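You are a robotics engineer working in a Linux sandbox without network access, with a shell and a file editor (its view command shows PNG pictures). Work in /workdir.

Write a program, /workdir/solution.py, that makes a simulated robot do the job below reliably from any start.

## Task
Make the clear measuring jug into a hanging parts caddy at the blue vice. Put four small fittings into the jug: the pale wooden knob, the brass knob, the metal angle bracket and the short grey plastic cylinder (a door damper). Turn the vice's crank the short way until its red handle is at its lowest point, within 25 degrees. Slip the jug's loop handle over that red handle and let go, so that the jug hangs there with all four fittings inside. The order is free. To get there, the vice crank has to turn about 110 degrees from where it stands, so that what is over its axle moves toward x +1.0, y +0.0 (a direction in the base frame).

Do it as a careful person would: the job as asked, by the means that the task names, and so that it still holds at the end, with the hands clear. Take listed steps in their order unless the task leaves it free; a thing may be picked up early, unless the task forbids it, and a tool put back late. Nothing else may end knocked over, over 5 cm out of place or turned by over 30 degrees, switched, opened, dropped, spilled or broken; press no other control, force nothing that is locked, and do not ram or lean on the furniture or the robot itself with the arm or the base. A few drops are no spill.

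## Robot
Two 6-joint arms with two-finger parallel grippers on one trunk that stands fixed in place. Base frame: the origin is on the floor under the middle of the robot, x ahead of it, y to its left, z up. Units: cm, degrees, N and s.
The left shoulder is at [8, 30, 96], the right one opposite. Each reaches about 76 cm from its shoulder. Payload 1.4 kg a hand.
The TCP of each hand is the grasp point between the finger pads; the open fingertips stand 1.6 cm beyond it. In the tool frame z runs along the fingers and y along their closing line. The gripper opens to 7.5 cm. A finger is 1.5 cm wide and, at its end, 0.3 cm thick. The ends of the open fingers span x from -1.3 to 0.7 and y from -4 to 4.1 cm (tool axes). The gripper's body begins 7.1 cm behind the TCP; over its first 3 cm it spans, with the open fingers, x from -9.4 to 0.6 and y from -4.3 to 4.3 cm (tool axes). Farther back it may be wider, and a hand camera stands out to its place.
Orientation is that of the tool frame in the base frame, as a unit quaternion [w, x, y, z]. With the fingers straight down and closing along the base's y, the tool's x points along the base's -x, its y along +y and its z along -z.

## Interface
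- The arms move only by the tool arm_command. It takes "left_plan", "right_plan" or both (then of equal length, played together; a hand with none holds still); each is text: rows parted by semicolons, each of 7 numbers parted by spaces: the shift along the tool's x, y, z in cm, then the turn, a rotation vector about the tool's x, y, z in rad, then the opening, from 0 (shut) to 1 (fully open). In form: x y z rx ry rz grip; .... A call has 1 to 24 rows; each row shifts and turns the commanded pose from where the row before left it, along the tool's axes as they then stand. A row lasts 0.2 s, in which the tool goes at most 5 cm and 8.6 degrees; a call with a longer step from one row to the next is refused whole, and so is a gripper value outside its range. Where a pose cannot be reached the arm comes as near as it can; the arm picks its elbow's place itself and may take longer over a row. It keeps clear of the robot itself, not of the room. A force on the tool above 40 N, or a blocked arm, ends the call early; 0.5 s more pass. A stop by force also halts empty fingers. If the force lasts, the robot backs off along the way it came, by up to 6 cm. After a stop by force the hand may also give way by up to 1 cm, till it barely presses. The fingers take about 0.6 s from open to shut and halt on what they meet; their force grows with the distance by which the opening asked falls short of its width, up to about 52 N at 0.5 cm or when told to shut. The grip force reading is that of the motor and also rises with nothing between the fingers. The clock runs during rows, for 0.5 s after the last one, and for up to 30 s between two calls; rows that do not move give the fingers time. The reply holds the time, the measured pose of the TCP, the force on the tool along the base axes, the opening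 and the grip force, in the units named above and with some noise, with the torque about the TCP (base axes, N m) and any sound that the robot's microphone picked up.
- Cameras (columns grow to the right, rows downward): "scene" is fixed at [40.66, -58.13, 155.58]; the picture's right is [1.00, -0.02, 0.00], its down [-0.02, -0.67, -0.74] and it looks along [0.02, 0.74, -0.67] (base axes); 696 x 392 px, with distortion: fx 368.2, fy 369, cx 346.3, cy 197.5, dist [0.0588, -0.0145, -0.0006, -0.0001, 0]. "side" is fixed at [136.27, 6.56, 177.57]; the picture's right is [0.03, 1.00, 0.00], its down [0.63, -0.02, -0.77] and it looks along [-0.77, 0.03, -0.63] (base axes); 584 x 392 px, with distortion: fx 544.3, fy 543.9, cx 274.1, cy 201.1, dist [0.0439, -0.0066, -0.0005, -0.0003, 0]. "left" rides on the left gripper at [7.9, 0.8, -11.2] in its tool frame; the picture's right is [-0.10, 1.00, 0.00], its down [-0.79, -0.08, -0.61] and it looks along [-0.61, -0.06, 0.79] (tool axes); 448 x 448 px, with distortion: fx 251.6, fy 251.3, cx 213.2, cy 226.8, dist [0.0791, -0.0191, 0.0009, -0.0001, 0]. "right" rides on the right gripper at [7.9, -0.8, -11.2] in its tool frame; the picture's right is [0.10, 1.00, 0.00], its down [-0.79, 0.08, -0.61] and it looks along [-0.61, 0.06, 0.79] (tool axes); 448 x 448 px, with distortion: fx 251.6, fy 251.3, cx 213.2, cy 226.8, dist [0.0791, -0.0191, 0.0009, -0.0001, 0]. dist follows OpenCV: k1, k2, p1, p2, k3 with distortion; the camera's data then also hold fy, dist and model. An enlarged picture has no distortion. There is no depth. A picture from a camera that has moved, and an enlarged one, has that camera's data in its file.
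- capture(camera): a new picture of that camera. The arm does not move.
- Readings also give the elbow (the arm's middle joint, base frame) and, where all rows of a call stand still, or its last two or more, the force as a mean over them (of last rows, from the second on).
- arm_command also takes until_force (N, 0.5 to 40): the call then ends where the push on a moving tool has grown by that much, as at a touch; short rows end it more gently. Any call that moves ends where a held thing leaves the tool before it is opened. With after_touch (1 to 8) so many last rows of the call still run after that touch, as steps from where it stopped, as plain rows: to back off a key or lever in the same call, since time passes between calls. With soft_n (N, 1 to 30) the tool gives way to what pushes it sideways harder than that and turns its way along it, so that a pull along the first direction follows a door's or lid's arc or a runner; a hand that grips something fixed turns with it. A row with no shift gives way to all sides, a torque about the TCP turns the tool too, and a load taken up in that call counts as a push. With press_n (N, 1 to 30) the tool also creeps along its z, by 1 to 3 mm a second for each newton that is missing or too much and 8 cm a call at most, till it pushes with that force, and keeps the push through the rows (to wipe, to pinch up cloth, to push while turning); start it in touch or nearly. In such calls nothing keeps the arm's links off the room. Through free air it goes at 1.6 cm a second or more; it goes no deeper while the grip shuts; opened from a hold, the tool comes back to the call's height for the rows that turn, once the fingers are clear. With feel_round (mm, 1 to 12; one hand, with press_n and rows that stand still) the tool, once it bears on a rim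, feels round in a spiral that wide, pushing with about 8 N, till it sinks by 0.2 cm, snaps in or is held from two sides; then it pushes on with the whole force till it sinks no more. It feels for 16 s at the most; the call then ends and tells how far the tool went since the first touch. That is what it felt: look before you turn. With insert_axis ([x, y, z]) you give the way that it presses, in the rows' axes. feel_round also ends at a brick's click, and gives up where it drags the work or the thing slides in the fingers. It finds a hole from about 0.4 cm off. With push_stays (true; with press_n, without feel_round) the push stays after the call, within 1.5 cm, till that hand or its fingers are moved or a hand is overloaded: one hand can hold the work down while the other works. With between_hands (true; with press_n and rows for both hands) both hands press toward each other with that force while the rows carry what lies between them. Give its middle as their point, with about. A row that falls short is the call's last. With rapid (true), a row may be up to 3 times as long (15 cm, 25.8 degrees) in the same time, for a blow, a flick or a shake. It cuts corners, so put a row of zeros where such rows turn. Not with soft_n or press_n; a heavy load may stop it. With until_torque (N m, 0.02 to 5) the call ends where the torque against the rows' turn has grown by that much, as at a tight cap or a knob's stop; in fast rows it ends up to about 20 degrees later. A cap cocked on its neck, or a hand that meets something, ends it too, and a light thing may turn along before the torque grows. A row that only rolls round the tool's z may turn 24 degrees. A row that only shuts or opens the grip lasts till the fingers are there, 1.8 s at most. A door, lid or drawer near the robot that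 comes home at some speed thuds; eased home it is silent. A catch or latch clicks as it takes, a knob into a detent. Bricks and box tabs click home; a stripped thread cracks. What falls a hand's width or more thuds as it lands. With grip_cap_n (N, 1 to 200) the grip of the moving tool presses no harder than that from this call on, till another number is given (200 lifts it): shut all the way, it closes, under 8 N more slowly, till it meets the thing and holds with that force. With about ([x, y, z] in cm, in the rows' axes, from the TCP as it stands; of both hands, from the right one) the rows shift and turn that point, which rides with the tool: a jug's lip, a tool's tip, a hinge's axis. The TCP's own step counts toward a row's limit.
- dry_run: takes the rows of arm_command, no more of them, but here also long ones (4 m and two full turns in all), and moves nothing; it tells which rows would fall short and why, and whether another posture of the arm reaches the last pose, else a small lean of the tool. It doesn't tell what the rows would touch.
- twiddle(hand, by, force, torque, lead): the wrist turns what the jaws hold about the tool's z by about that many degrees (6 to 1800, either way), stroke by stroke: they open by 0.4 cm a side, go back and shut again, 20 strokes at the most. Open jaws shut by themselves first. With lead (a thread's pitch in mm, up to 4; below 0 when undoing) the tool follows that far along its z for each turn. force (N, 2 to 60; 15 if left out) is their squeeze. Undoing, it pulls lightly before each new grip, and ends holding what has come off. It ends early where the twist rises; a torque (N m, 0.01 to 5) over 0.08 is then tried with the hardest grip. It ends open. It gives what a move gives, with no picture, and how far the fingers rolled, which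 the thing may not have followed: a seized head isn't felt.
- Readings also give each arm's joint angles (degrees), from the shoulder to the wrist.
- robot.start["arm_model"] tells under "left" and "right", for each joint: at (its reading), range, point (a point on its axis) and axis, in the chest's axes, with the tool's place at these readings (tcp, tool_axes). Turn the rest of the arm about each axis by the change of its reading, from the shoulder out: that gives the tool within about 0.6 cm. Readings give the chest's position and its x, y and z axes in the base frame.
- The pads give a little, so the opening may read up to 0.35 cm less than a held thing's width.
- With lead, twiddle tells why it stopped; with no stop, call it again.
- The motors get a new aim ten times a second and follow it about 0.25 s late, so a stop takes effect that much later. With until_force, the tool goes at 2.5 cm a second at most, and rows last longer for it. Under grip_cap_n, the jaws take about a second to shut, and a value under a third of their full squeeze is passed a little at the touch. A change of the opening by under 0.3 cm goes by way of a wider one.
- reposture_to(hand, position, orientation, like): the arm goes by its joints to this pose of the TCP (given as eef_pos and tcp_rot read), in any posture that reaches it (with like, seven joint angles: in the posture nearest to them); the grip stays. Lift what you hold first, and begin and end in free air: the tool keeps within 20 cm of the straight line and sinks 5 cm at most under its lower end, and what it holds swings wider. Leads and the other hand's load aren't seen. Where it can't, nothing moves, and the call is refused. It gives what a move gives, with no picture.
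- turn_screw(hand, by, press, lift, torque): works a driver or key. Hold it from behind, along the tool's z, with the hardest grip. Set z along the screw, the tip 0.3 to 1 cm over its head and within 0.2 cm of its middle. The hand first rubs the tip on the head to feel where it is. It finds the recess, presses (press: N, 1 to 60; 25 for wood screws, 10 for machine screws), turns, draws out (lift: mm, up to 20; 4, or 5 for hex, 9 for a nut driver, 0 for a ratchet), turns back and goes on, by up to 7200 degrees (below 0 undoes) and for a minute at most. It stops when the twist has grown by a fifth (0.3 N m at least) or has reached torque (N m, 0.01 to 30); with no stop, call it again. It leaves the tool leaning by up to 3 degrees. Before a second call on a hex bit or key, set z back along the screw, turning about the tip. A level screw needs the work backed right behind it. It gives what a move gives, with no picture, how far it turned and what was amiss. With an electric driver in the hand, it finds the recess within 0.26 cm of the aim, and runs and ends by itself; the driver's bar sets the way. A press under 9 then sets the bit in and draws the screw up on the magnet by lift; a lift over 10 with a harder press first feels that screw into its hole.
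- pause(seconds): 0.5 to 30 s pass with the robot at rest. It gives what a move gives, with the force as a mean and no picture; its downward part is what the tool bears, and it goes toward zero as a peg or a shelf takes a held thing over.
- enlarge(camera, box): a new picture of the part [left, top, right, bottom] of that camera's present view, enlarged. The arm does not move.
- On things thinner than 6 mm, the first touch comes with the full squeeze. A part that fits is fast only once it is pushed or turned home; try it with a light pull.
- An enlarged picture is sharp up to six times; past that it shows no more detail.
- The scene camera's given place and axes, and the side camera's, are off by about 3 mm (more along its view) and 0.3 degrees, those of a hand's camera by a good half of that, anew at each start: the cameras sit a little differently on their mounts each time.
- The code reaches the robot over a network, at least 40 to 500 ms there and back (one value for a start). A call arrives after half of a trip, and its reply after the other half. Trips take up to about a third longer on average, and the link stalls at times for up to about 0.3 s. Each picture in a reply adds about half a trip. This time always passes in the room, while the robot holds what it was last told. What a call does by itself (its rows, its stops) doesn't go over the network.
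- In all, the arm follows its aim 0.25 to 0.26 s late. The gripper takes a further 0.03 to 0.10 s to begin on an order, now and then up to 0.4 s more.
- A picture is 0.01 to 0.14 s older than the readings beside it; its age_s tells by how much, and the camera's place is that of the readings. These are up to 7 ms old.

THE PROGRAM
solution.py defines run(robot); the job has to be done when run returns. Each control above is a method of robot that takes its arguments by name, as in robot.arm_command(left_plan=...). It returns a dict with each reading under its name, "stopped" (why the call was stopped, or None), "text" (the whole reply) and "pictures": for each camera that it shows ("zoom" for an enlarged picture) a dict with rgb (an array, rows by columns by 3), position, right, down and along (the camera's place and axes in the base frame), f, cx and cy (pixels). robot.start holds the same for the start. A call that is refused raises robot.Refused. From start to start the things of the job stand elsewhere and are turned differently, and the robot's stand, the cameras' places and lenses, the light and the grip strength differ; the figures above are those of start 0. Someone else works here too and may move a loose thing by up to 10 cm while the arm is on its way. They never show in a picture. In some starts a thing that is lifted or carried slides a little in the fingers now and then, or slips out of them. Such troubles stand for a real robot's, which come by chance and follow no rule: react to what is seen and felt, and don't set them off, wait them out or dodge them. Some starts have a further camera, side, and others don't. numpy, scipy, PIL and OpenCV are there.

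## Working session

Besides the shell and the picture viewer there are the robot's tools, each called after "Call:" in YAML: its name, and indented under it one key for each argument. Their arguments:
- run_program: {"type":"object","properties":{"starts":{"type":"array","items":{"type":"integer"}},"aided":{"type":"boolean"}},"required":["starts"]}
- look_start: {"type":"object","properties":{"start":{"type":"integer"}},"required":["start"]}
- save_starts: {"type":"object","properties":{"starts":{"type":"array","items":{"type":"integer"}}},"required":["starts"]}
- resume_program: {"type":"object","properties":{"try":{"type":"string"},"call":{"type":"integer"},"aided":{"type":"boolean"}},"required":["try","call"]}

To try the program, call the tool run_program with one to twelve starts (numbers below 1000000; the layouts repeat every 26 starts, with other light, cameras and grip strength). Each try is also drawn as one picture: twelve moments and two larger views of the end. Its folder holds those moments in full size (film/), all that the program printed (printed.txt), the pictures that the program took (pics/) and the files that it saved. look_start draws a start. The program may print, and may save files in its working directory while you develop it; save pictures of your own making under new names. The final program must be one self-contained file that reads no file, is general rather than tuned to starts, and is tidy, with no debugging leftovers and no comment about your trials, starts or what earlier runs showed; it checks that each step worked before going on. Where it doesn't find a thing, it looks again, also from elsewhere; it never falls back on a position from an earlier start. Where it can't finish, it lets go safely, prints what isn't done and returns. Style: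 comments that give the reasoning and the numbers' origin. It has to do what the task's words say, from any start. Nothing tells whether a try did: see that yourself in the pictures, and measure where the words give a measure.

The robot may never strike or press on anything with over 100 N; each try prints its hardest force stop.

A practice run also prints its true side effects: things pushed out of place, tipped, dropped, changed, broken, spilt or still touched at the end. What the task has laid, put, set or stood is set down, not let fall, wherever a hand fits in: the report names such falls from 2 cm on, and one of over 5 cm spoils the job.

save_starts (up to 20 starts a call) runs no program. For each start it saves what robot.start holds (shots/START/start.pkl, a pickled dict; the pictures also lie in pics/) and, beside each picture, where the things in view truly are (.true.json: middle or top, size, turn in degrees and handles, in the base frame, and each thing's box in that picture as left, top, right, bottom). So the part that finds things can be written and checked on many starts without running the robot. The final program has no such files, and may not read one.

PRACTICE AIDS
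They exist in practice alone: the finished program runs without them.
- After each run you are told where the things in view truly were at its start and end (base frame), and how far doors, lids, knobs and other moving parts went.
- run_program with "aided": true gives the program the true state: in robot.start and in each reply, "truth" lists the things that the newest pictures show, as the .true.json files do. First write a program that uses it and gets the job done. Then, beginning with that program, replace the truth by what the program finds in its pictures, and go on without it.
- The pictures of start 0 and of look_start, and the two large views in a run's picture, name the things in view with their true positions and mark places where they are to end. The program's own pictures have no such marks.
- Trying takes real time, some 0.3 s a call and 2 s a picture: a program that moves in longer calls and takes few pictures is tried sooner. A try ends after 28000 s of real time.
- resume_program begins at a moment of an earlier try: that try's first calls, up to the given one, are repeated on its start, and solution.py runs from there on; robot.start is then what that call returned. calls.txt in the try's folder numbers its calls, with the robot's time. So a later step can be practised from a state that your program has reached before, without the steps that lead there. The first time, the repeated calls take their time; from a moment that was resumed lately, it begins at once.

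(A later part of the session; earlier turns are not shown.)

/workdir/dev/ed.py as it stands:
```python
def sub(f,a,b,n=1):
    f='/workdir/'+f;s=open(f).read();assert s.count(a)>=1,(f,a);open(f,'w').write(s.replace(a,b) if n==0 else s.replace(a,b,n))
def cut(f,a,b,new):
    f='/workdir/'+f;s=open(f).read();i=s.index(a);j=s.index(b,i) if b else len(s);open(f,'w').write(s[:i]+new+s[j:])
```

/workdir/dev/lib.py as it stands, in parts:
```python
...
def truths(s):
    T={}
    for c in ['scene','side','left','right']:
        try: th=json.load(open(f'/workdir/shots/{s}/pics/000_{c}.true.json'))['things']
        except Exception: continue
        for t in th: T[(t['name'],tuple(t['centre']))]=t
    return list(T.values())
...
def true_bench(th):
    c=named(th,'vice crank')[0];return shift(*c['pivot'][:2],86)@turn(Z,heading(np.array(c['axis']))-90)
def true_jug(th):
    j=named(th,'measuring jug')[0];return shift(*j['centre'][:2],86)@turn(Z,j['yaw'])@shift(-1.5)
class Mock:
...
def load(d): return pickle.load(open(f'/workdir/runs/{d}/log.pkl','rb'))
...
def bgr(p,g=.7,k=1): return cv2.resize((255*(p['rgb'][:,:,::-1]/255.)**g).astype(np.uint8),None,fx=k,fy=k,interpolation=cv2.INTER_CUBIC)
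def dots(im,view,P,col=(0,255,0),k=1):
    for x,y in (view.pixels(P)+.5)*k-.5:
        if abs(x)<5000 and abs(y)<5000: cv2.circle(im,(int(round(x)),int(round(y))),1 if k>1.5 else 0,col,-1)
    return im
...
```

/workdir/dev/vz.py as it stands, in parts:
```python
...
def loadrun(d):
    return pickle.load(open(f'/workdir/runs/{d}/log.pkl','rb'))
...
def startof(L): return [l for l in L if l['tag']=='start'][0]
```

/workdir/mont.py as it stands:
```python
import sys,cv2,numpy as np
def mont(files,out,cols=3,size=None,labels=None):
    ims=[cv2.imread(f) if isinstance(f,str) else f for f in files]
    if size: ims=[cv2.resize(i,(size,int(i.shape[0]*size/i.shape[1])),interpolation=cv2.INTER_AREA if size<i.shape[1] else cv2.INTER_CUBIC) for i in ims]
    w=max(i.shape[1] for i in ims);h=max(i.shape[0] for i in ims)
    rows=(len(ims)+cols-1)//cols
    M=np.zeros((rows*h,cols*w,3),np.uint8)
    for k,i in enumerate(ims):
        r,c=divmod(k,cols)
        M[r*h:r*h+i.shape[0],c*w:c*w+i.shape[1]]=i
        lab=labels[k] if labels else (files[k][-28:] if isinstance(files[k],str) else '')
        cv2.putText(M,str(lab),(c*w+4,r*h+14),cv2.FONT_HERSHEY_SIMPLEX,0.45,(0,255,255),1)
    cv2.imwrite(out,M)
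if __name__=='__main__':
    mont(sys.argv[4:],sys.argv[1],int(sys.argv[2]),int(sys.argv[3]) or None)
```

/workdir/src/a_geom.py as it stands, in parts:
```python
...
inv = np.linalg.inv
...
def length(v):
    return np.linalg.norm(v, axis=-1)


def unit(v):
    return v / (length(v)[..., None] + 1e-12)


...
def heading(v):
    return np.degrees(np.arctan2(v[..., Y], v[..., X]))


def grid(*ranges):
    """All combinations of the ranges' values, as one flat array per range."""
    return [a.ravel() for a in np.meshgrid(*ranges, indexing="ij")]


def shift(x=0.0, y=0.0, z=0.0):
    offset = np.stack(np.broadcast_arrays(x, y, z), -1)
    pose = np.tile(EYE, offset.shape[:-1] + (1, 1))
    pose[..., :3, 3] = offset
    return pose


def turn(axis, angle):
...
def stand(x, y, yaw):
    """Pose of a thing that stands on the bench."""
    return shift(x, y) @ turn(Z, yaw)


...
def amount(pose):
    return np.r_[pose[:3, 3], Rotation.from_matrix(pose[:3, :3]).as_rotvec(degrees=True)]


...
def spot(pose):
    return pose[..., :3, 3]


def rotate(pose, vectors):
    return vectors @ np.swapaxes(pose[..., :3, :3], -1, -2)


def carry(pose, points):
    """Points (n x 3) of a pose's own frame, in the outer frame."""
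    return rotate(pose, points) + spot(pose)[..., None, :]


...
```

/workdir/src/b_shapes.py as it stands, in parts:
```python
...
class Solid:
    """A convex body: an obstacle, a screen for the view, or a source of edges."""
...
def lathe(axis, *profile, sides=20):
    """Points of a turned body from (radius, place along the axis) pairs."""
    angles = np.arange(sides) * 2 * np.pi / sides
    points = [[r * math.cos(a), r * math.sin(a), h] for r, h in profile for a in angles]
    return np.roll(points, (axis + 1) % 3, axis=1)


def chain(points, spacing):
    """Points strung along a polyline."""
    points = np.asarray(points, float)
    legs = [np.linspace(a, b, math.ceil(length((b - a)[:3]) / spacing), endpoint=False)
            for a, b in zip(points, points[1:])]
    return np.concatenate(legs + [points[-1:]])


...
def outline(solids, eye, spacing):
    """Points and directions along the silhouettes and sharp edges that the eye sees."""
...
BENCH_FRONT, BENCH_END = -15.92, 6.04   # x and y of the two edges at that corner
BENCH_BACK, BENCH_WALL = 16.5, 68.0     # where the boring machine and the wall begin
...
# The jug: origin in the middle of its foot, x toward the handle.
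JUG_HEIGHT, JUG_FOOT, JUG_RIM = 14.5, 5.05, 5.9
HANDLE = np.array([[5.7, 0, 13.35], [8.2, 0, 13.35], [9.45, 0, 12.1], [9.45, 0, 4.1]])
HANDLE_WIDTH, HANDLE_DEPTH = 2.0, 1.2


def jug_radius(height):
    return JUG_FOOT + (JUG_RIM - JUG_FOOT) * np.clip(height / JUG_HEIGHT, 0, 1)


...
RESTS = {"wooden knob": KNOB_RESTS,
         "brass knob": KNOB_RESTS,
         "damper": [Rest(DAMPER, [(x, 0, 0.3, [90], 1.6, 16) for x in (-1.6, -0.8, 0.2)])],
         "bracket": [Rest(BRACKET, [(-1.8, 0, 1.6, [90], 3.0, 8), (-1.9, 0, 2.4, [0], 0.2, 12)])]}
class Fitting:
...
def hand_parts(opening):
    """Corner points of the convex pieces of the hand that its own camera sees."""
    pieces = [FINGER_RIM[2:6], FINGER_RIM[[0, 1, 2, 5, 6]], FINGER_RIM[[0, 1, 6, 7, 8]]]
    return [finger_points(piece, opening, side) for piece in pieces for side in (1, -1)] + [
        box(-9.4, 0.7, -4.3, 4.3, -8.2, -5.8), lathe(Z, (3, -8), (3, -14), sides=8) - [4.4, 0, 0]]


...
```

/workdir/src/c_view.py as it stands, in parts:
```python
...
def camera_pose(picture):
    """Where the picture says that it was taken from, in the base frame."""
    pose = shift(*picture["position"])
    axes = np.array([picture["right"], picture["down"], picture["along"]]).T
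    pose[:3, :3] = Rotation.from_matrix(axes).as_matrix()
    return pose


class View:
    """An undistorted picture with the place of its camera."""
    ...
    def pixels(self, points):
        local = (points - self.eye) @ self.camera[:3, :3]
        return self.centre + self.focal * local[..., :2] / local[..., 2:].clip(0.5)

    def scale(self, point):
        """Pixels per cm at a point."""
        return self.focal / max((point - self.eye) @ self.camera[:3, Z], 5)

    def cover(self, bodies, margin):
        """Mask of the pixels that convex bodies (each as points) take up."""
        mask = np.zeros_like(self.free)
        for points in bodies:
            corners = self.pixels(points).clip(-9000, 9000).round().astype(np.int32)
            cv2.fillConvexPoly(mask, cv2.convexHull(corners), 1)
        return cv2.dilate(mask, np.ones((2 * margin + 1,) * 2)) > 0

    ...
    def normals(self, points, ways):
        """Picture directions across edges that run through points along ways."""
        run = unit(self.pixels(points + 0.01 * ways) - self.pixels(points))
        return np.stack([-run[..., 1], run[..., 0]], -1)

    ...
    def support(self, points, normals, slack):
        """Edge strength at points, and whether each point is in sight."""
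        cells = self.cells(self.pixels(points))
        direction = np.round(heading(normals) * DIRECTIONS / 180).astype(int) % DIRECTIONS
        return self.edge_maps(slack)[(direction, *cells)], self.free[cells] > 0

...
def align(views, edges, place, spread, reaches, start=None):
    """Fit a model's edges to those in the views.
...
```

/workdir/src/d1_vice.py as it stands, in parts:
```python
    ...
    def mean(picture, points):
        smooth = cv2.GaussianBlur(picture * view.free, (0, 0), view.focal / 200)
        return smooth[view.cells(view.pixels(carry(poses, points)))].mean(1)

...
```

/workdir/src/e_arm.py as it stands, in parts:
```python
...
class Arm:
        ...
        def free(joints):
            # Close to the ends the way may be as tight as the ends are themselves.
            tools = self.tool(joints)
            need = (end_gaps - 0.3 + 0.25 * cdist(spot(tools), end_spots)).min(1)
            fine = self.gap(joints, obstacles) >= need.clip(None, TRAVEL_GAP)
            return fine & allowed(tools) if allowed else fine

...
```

View /workdir/v/a.png

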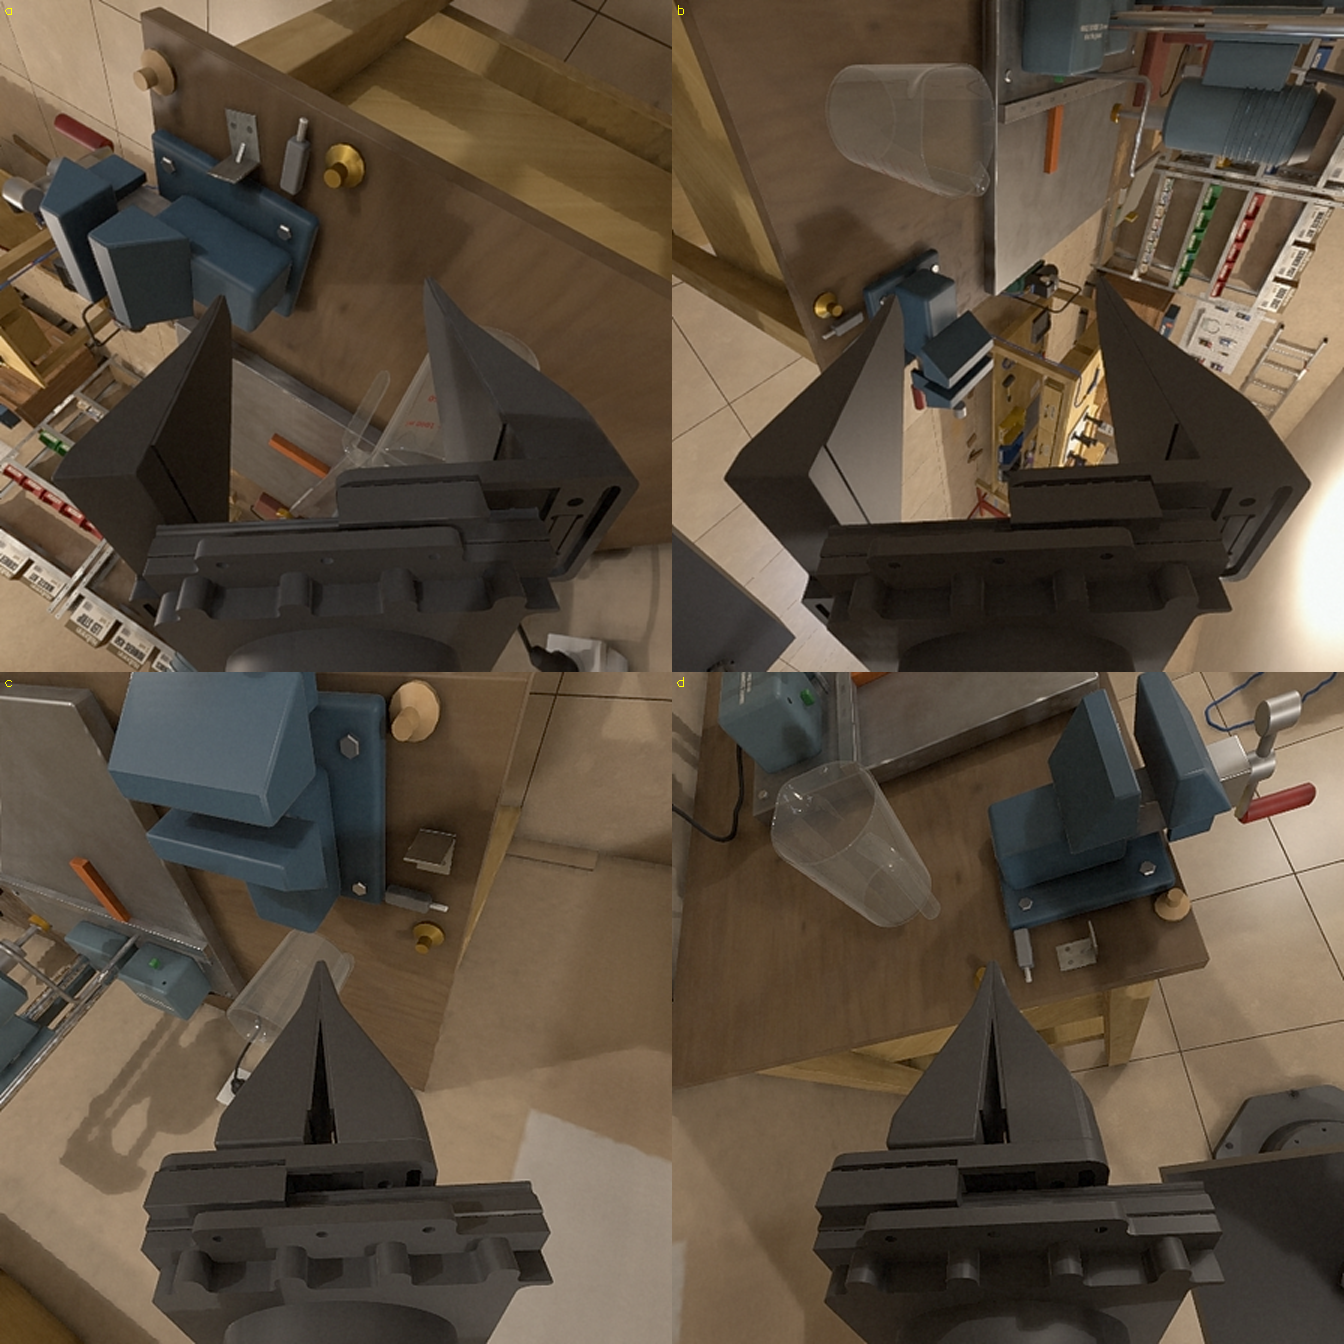

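```bash
cd /workdir; cat >> dev/lib.py <<'E'
def view_of_look(k):
    p,m,_=k;v=View(p,m['camera']);v.calibrated=m['quality']>=0.6
    tool=m['tool'];v.free[v.cover([carry(tool,part) for part in hand_parts(m['width'])],5)]=0;v.pic=p
    return v
def crop(v,P,r,size=330,g=.8):
    c=v.pixels(P);h=r*v.scale(P);k=size/(2*h);M=np.array([[k,0,(h-c[0])*k],[0,k,(h-c[1])*k]])
    im=cv2.warpAffine(bgr(v.pic,g),M,(size,size),flags=cv2.INTER_CUBIC)
    def draw(Q,col=(0,255,0)):
        for x,y in v.pixels(Q)*k+M[:,2]:
            if abs(x)<5000 and abs(y)<5000: cv2.circle(im,(int(round(x)),int(round(y))),1,col,-1)
    return im,draw
E
cat > /tmp/a.py <<'E'
exec(open('/workdir/dev/lib.py').read())
ims=[];raw=[]
for d in('009_start0','009_start6'):
    L=load(d)
    for i,l in enumerate(L):
        if l['call']=='mark' and l['tag']=='relocate':
            v=view_of_look((L[i-2]['r']['pictures']['zoom'],L[i-1],None))
            f=Fitting(l['name'],RESTS[l['name']][0],l['true'])
            im,dr=crop(v,spot(f.pose)+[0,0,1],4.5);raw.append(im.copy());dr(outline(f.solids,v.eye,.25)[0]);ims.append(im)
mont(raw[:4]+ims[:4]+raw[4:]+ims[4:],'v/a.png',4)
E
python3 /tmp/a.py
```

```text
(no output)
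```

View /workdir/v/a.png

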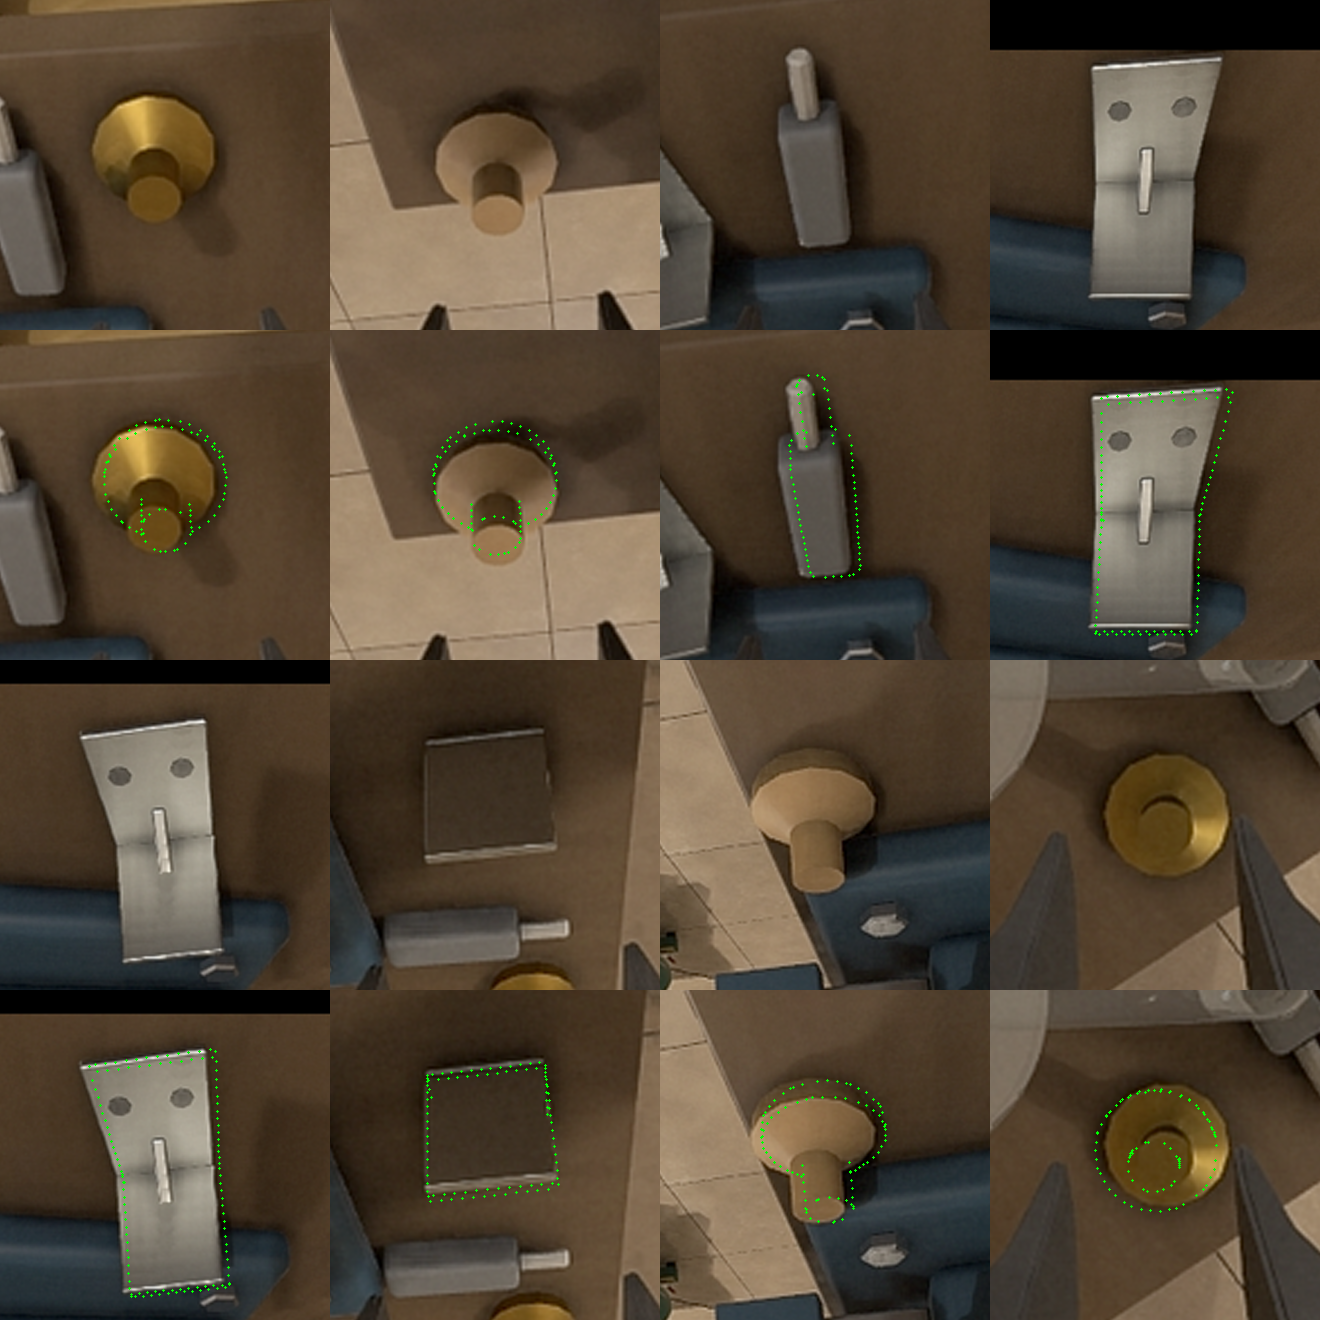

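```bash
cd /workdir; cat > /tmp/a.py <<'E'
exec(open('/workdir/dev/lib.py').read())
ims=[];raw=[]
body=Solid(lathe(Z,(JUG_FOOT,0),(JUG_RIM,JUG_HEIGHT),sides=48))
for d in('009_start0','009_start6'):
    L=load(d)
    for i,l in enumerate(L):
        if l['call']=='mark' and l['tag']=='locate_jug':
            v=view_of_look((L[i-2]['r']['pictures']['zoom'],L[i-1],None));J=l['true']
            im=bgr(v.pic,.8,1)[:330];raw.append(im.copy())
            dots(im,v,carry(J,outline([body],spot(inv(J)@v.camera),.5)[0]));dots(im,v,carry(J,chain(HANDLE,.5)),(0,0,255));ims.append(im)
print(len(ims))
mont(ims,'v/a.png',3)
mont(raw,'v/b.png',3)
E
python3 /tmp/a.py
```

```text
13
```

View /workdir/v/a.png

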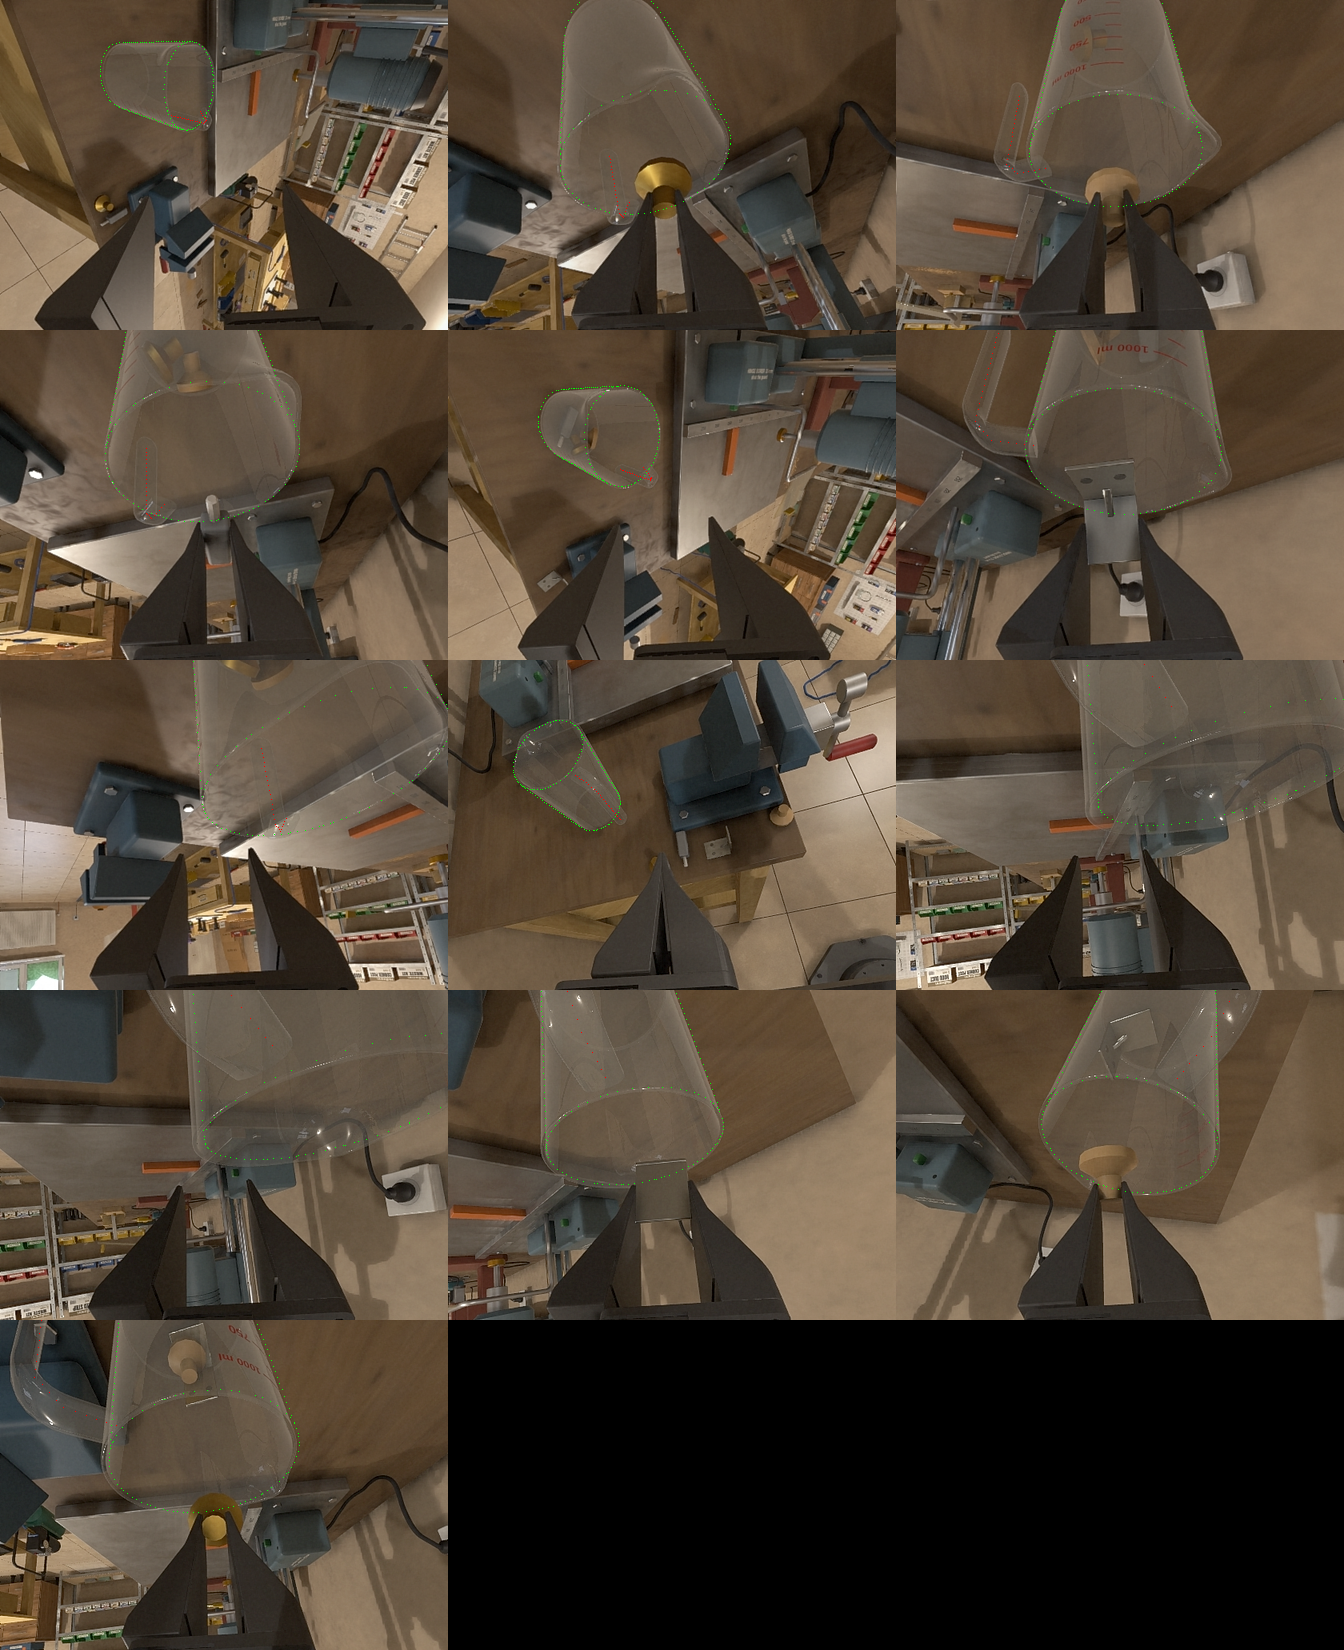

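```bash
cd /workdir; cat > src/d2_things.py <<'E'
# ---------------------------------------------------------------- finding the jug

CHANCE = 0.45                           # edge strength below which a point speaks against a fit
BLOB = np.concatenate([lathe(Z, (math.cos(a), math.sin(a)), sides=16) for a in np.linspace(-1.4, 1.4, 9)])
HANDLE_PARTS = [Solid(np.concatenate([end + BLOB * HANDLE_SECTION for end in ends]))
                for ends in zip(HANDLE, HANDLE[1:])]


def circle(angles, radius, height):
    """Points and directions on a circle round the z axis."""
    frames = turn(Z, angles)
    return spot(frames @ shift(radius, 0, height)), frames[..., :3, Y]


def wall_edges(eyes):
    """Rim, the foot's near side and both flanks of the jug, for eyes (... x 3) in its frame."""
    cone = JUG_FOOT + (JUG_RIM - JUG_FOOT) * eyes[..., Z:] / JUG_HEIGHT
    flank = np.degrees(np.arccos((cone / length(eyes[..., :2])[..., None]).clip(-0.9, 0.9)))
    heights = np.r_[np.full(48, JUG_HEIGHT), np.zeros(20), np.repeat(np.linspace(0.6, 13.4, 18), 2)]
    angles = np.concatenate([np.arange(48) * 7.5 + 0 * flank, np.linspace(-1, 1, 20) * flank,
                             np.tile([1, -1], 18) * flank], -1)
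    points, ways = circle(heading(eyes)[..., None] + angles, jug_radius(heights), heights)
    ways[..., 68:, :] = unit(points[..., 68:, :] - [0, 0, -JUG_FOOT * JUG_HEIGHT / (JUG_RIM - JUG_FOOT)])
    return points, ways


def handle_edges(eye):
    """Edges that tell how the jug is turned: those of the handle and the spout's lip."""
    points, ways = outline(HANDLE_PARTS, eye, 0.5)
    outside = length(points[:, :2]) > JUG_RIM + 0.2
    lip = circle(180 + SPOUT[:, 0], JUG_RIM + SPOUT[:, 1], JUG_HEIGHT)[0]
    return np.r_[points[outside], lip], np.r_[ways[outside], unit(np.gradient(lip, axis=0))]


def jug_edges(eye):
    points, ways = wall_edges(eye)
    plain = (np.abs(heading(points)) < 180 - SPOUT[-1, 0]) | (points[:, Z] < JUG_HEIGHT - 4)
    return tuple(np.r_[a[plain], b] for a, b in zip((points, ways), handle_edges(eye)))


def evidence(view, points, ways, play):
    """How strongly a view speaks for edges (... x n x 3) that may lie play cm off."""
    slack = int(np.clip(round(play * view.scale(points.reshape(-1, 3).mean(0))), 1, 5))
    strength, shown = view.support(points, view.normals(points, ways), slack)
    return ((strength - CHANCE) * shown).sum(-1)


def locate_jug(views, near=None):
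    """The pose of the standing jug and the fit's quality; with near, only a little off that."""
    if near is None:
        x, y = grid(np.arange(BENCH_FRONT + 2, BENCH_BACK - 3, 0.5), np.arange(14, BENCH_WALL - 4, 0.5))
    else:
        x, y = grid(*spot(near)[:2, None] + np.arange(-2, 2.1, 0.25))
    places, merit = shift(x, y), 0
    for view in views:
        points, ways = wall_edges(view.eye - spot(places))
        merit = merit + evidence(view, carry(places, points), ways, 0.25)
    spread = np.diag([0.6, 0.6, 6]) ** 2
    place = places[merit.argmax()]
    x = align(views, wall_edges, lambda x: place @ shift(*x), spread[:2, :2], (8, 5, 4))[0]
    yaws = np.arange(0, 360, 4) if near is None else heading(near[:3, X]) + np.arange(-12, 13, 4)
    poses, merit = place @ stand(*x, yaws), np.zeros(len(yaws))
    for k, pose in enumerate(poses):
        for view in views:
            points, ways = handle_edges(spot(inv(pose) @ view.camera))
            merit[k] += evidence(view, carry(pose, points), rotate(pose, ways), 0.25)
    coarse = poses[merit.argmax()]
    x, _, quality = align(views, jug_edges, lambda x: coarse @ stand(*x), spread, (6, 4, 3))
    return coarse @ stand(*x), quality, merit
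E
python3 - <<'E'
exec(open('/workdir/dev/ed.py').read())
sub('src/b_shapes.py','14.5, 5.05, 5.9','14.5, 5.05, 6.0')
sub('src/b_shapes.py','HANDLE_WIDTH, HANDLE_DEPTH = 2.0, 1.2\n','''HANDLE_SECTION = np.array([0.6, 1.0, 0.6])      # its half thickness in x, y and z
SPOUT = np.array([[a, 1.25 * math.exp(-(a / 15) ** 2)] for a in range(-28, 29, 4)])   # angle, bulge
''')
E
cat > /tmp/a.py <<'E'
exec(open('/workdir/dev/lib.py').read())
ims=[]
for d in('009_start0','009_start6'):
    L=load(d);n=0
    for i,l in enumerate(L):
        if l['call']=='mark' and l['tag']=='locate_jug':
            v=view_of_look((L[i-2]['r']['pictures']['zoom'],L[i-1],None));J=l['true']
            t=time.time();P,q,m=locate_jug([v],l['near']);print(d,l['near'] is None,amount(inv(J)@P)[[0,1,5]],'q %.2f'%q,'handle %.1f'%m.max(),'%.1fs'%(time.time()-t))
            im,dr=crop(v,spot(J)+[0,0,10],11,440);dr(carry(P,jug_edges(spot(inv(P)@v.camera))[0]));ims.append(im)
mont([ims[i] for i in (0,1,2,3,4,5,7,10,12)],'v/a.png',3)
E
python3 /tmp/a.py
```

```text
009_start0 True [ 0.33  0.12 74.88] q 0.64 handle -1.1 0.7s
009_start0 False [ 0.29 -0.04 -0.6 ] q 0.56 handle 2.6 0.1s
009_start0 False [ 0.11 -0.02 -1.42] q 0.70 handle 33.1 0.1s
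009_start0 False [ 0.13  0.05 -0.36] q 0.58 handle 15.9 0.1s
009_start0 True [ 0.37  0.06 -1.75] q 0.64 handle 6.8 0.4s
009_start0 False [-0.04 -0.01 -0.57] q 0.65 handle 30.8 0.1s
009_start0 False [ 0.17 -0.02 -1.7 ] q 0.37 handle -3.3 0.2s
009_start6 True [0.04 0.22 0.74] q 0.69 handle 10.8 0.5s
009_start6 False [-1.09  1.49 -3.63] q 0.30 handle 5.9 0.1s
009_start6 False [-0.32  0.9  -2.15] q 0.35 handle 6.4 0.1s
009_start6 False [ 0.01  0.13 -0.66] q 0.48 handle 1.5 0.1s
009_start6 False [-0.05 -0.11 -0.28] q 0.49 handle 7.7 0.2s
009_start6 False [0.27 0.14 3.42] q 0.53 handle 22.8 0.1s
```

View /workdir/v/a.png

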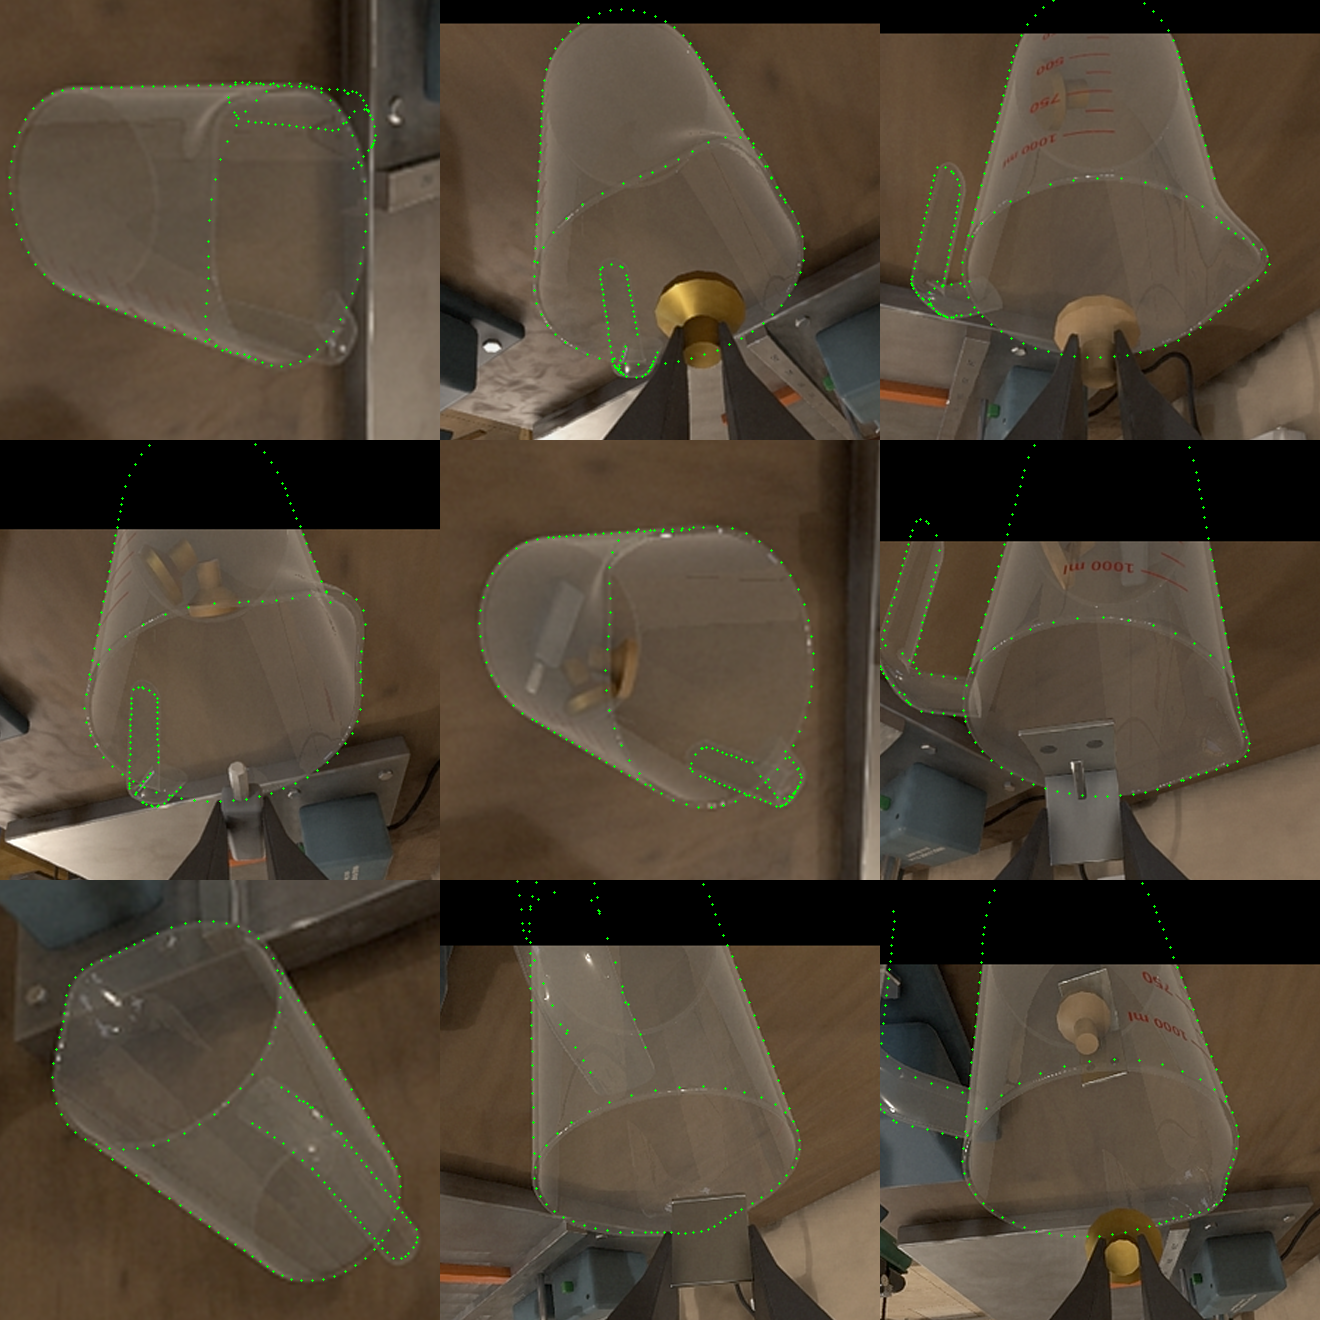

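```bash
cd /workdir; cat dev/t6.py | head -40; python3 - <<'E'
import pickle
d=pickle.load(open('/workdir/dev/vp2.pkl','rb'));print(type(d),len(d));x=d[0] if isinstance(d,list) else list(d.items())[0]
print([type(i) for i in x] if not isinstance(x,dict) else x.keys())
E
cat > /tmp/a.py <<'E'
exec(open('/workdir/dev/lib.py').read())
for s in range(26):
    th=truths(s);B=true_bench(th);J=inv(B)@true_jug(th);m=Mock(s).start['pictures'];c=inv(B)@camera_pose(m['scene'])
    print(s,'bench',spot(B)[:2],'%.0f'%heading(B[:3,0]),'jug',spot(J)[:2],'%.0f'%heading(J[:3,0]),'scene',spot(c).round(0),'side',spot(inv(B)@camera_pose(m['side'])).round(0) if 'side' in m else None)
E
python3 /tmp/a.py
```

```text
from geo import *
VP,views,hv=pickle.load(open('vp2.pkl','rb'));S=vice_solids(VP)
views=[v for v in views if v['d']!='17']+[v for v in hv if v['qual']>.75]
ST={d:startof(loadrun(d)) for d in set(v['d'] for v in views)}
def knob(g): return [lathe([(g.r0,0),(g.r1,g.z0),(g.r1,g.z1),(g.r2,g.z2)],2),lathe([(g.r3,g.z2-.3),(g.r3,g.z3)],2)]
def damper(g): return [box(g.x0,g.x1,-g.w,g.w,0,g.h,.25),lathe([(g.r,g.x1-.2),(g.r,g.x2)],0,(0,0,g.z),12)]
def bracket(g): return [box(g.x0,g.x1,-g.w,g.w,0,g.t),box(g.x0,g.x0+g.t2,-g.w,g.w,0,g.h)]
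for name,fn,par in (('door knob',knob,dict(r0=1.55,r1=1.7,z0=.2,z1=.55,r2=.65,z2=1.4,r3=.65,z3=2.6)),('door damper',damper,dict(x0=-3.1,x1=1.3,x2=3.1,w=.78,h=1.4,r=.35,z=.7)),('angle bracket',bracket,dict(x0=-2,x1=2,w=1.5,t=.2,t2=.2,h=4))):
    mk=lambda p:[np.array(a,float) for a in fn(type('o',(),p))]
    for rng in (5,4,3,3,2,2,2):
        pts=mk(par);sol=[Solid(a,50) for a in pts];keys=list(par);off=np.cumsum([0]+[len(a) for a in pts])
        dP=[np.concatenate([(a-b)/1e-3 for a,b in zip(mk({**par,k:par[k]+1e-3}),pts)]) for k in keys]
        H=np.eye(len(keys))/.1**2;g=np.zeros(len(keys));ims=[]
        for v in views:
            st=ST[v['d']]
            for t in st['things']:
                if t['name']!=name: continue
                O=inv(st['V'])@pose(rz(t['yaw']),[*t['centre'][:2],86]);C=inv(O)@v['C'];p=v['p']
                e=edges(sol,C[:3,3],.15);vis=~hidden(app(O,e['P']),v['C'][:3,3],S[:11]);e={k:a[vis] for k,a in e.items()}
                if len(e['P'])<30: continue
                try: ok,z,nn,w=observe(p,v['F'],C,e,rng,v['T'],v['fing'])
                except cv2.error: continue
                if ok.mean()<.9: continue
                e={k:a[ok] for k,a in e.items()};f=lambda P:((pix(p,app(inv(C),P))-z)*nn).sum(1);r=f(e['P'])
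                Jm=np.stack([(f(e['P']+1e-3*(D[off[e['k']]+e['a']]*(1-e['t'][:,None])+D[off[e['k']]+e['b']]*e['t'][:,None]))-r)/1e-3 for D in dP],1)
                W=w/(1+r**2)/8;H+=Jm.T@(Jm*W[:,None]);g+=Jm.T@(W*r)
                if rng==2:
                    c=(pix(p,app(inv(C),[0,0,1.3]))*4).astype(int);im=draw(p,C,e['P'][::2],k=4);im=cv2.copyMakeBorder(im,170,170,170,170,0)[c[1]:c[1]+340,c[0]:c[0]+340];ims.append(im)
        x=-np.linalg.solve(H,g);par={k:par[k]+d for k,d in zip(keys,x)}
    print(name,{k:round(float(a),2) for k,a in par.items()})
    cv2.imwrite('/tmp/x.png',ims[0]);mont(ims[::max(1,len(ims)//12)][:12],f'/tmp/{name[-4:]}.png',6)
mont(['/tmp/knob.png','/tmp/mper.png','/tmp/cket.png'],'/workdir/v/a.png',1)
0 bench [56.  -7.2] 0 jug [-1.56 45.35] -50 scene [-15. -51.  70.] side [80. 14. 92.]
1 bench [61.  -2.2] 0 jug [-1.69 49.15] 75 scene [46. 15. 85.] side [ 94.  14. 142.]
2 bench [61.  -2.2] 0 jug [-2.25 41.74] 26 scene [-20. -77. 100.] side [46. 32. 76.]
3 bench [56.  -7.2] 0 jug [ 1.93 36.36] -115 scene [114.  12. 106.] side [ 13. -54.  57.]
4 bench [51.  27.8] 0 jug [-7.59 42.84] 22 scene [-43.  54.  95.] side [ -7. -66.  95.]
5 bench [61.  -2.2] 0 jug [ 2.85 35.31] 15 scene [-19. -42.  83.] side [ 67.  63. 143.]
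6 bench [51.  27.8] 0 jug [ 3.03 39.08] -139 scene [52. 17. 90.] side [-32.  58.  90.]
7 bench [56.  -7.2] 0 jug [-2.78 40.16] -123 scene [ 23. -60. 100.] side [43. 18. 75.]
8 bench [ 61.  -22.2] 0 jug [-5.49 49.52] -71 scene [ 58.   6. 115.] side [ -6. -32.  87.]
9 bench [56.  -7.2] 0 jug [-7.07 48.39] -59 scene [43. 27. 78.] side [ -7. -42.  78.]
10 bench [61.  -2.2] 0 jug [-2.84 43.33] -73 scene [47. 26. 74.] side [-32. -77.  98.]
11 bench [ 61.  -12.2] 0 jug [-0.07 39.94] 162 scene [44. 26. 77.] side [-37. -93. 131.]
12 bench [61.  -2.2] 0 jug [-0.86 38.25] -64 scene [39.  9. 82.] side [-16. -91. 140.]
13 bench [46.  37.8] 0 jug [-8.66 40.97] 107 scene [-43.  60.  91.] side [58. 26. 91.]
14 bench [61.  -2.2] 0 jug [-1.4 40.5] -4 scene [44. 19. 78.] side [-39. -96. 133.]
15 bench [ 61.  -12.2] 0 jug [-6.67 46.81] 59 scene [-13. -53.  66.] side [ -10. -115.  109.]
16 bench [52.2 -5.8] -45 jug [-7.27 38.75] -11 scene [-54.  50.  77.] side [44.  2. 80.]
17 bench [61.  -2.2] 0 jug [ 4.2  39.18] -3 scene [41.  0. 83.] side [-23. -65. 110.]
18 bench [56.  -7.2] 0 jug [-7.02 49.01] 157 scene [51. 24. 74.] side [  -2. -107.  119.]
19 bench [61.  -2.2] 0 jug [ 2.62 31.03] -9 scene [42. 12. 77.] side [-38. -94. 134.]
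20 bench [61.  -2.2] 0 jug [ 0.43 45.21] 11 scene [ -6. -44.  83.] side [45. 19. 83.]
21 bench [61.  -2.2] 0 jug [ 1.44 43.18] -153 scene [ 54.  51. 111.] side [40. -2. 84.]
22 bench [61.  -2.2] 0 jug [-0.83 41.79] -85 scene [62. 53. 99.] side [ 27. -66.  99.]
23 bench [61.  -2.2] 0 jug [-4.81 42.23] 149 scene [87. 18. 82.] side [-12. -61.  63.]
24 bench [56.  -7.2] 0 jug [ 3.88 35.84] 57 scene [44. 12. 77.] side [  34. -103.  113.]
25 bench [61.  -2.2] 0 jug [ 4.02 31.56] -10 scene [ -3. -86.  89.] side [80. 14. 89.]Traceback (most recent call last):
  File "<stdin>", line 2, in <module>
ModuleNotFoundError: No module named 'geo'
```

```bash
cd /workdir/dev; cat > /tmp/conv.py <<'E'
import sys;sys.path.insert(0,'/workdir/dev')
from geo import *
VP,views,hv=pickle.load(open('vp2.pkl','rb'))
print(hv[0].keys())
ST={d:startof(loadrun(d)) for d in set(v['d'] for v in hv)}
out=[]
for v in hv:
    if v['qual']>.7: out.append(dict(d=v['d'],p={k:a for k,a in v['p'].items()},camera=v['C'],fing=v['fing'],things=ST[v['d']]['things']))
print(len(out),[ (o['d']) for o in out],type(out[0]['fing']),getattr(out[0]['fing'],'shape',0),out[0]['p'].keys(),out[0]['p']['rgb'].shape)
pickle.dump(out,open('tours.pkl','wb'))
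E
python3 /tmp/conv.py; grep -n "fing" geo.py t5.py | head
```

```text
dict_keys(['p', 'C0', 'T', 'fing', 'd', 'M', 'V', 'q', 'F', 'l', 'C', 'qual', 'true'])
54 ['006_start10', '006_start10', '006_start10', '006_start10', '006_start10', '006_start10', '006_start10', '006_start10', '006_start10', '006_start10', '006_start10', '006_start10', '006_start10', '006_start10', '006_start16', '006_start16', '006_start16', '006_start16', '006_start16', '006_start16', '006_start16', '006_start16', '006_start16', '006_start16', '006_start16', '006_start16', '006_start16', '006_start16', '006_start4', '006_start4', '006_start4', '006_start4', '006_start4', '006_start4', '006_start4', '006_start4', '006_start4', '006_start4', '006_start4', '006_start4', '006_start4', '006_start4', '006_start7', '006_start7', '006_start7', '006_start7', '006_start7', '006_start7', '006_start7', '006_start7', '006_start7', '006_start7', '006_start7', '006_start7'] <class 'list'> 0 dict_keys(['position', 'right', 'down', 'along', 'f', 'cx', 'cy', 'age_s', 'rgb']) (448, 448, 3)
geo.py:60:def finger_solids(opening,grow=0):
geo.py:100:def observe(p,F,C,e,rng,T=None,fing=None):
geo.py:104:    if fing is not None: ok&=~hidden(app(T,Pc),T[:3,3],fing)
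geo.py:107:def fitcam(p,F,C,S,rngs,T=None,fing=None,sig=(1.5,5)):
geo.py:110:        C=C0@delta(x);e=vice_edges(S,C[:3,3]);ok,z,n,w=observe(p,F,C,e,rng,T,fing);P=e['P'][ok]
```

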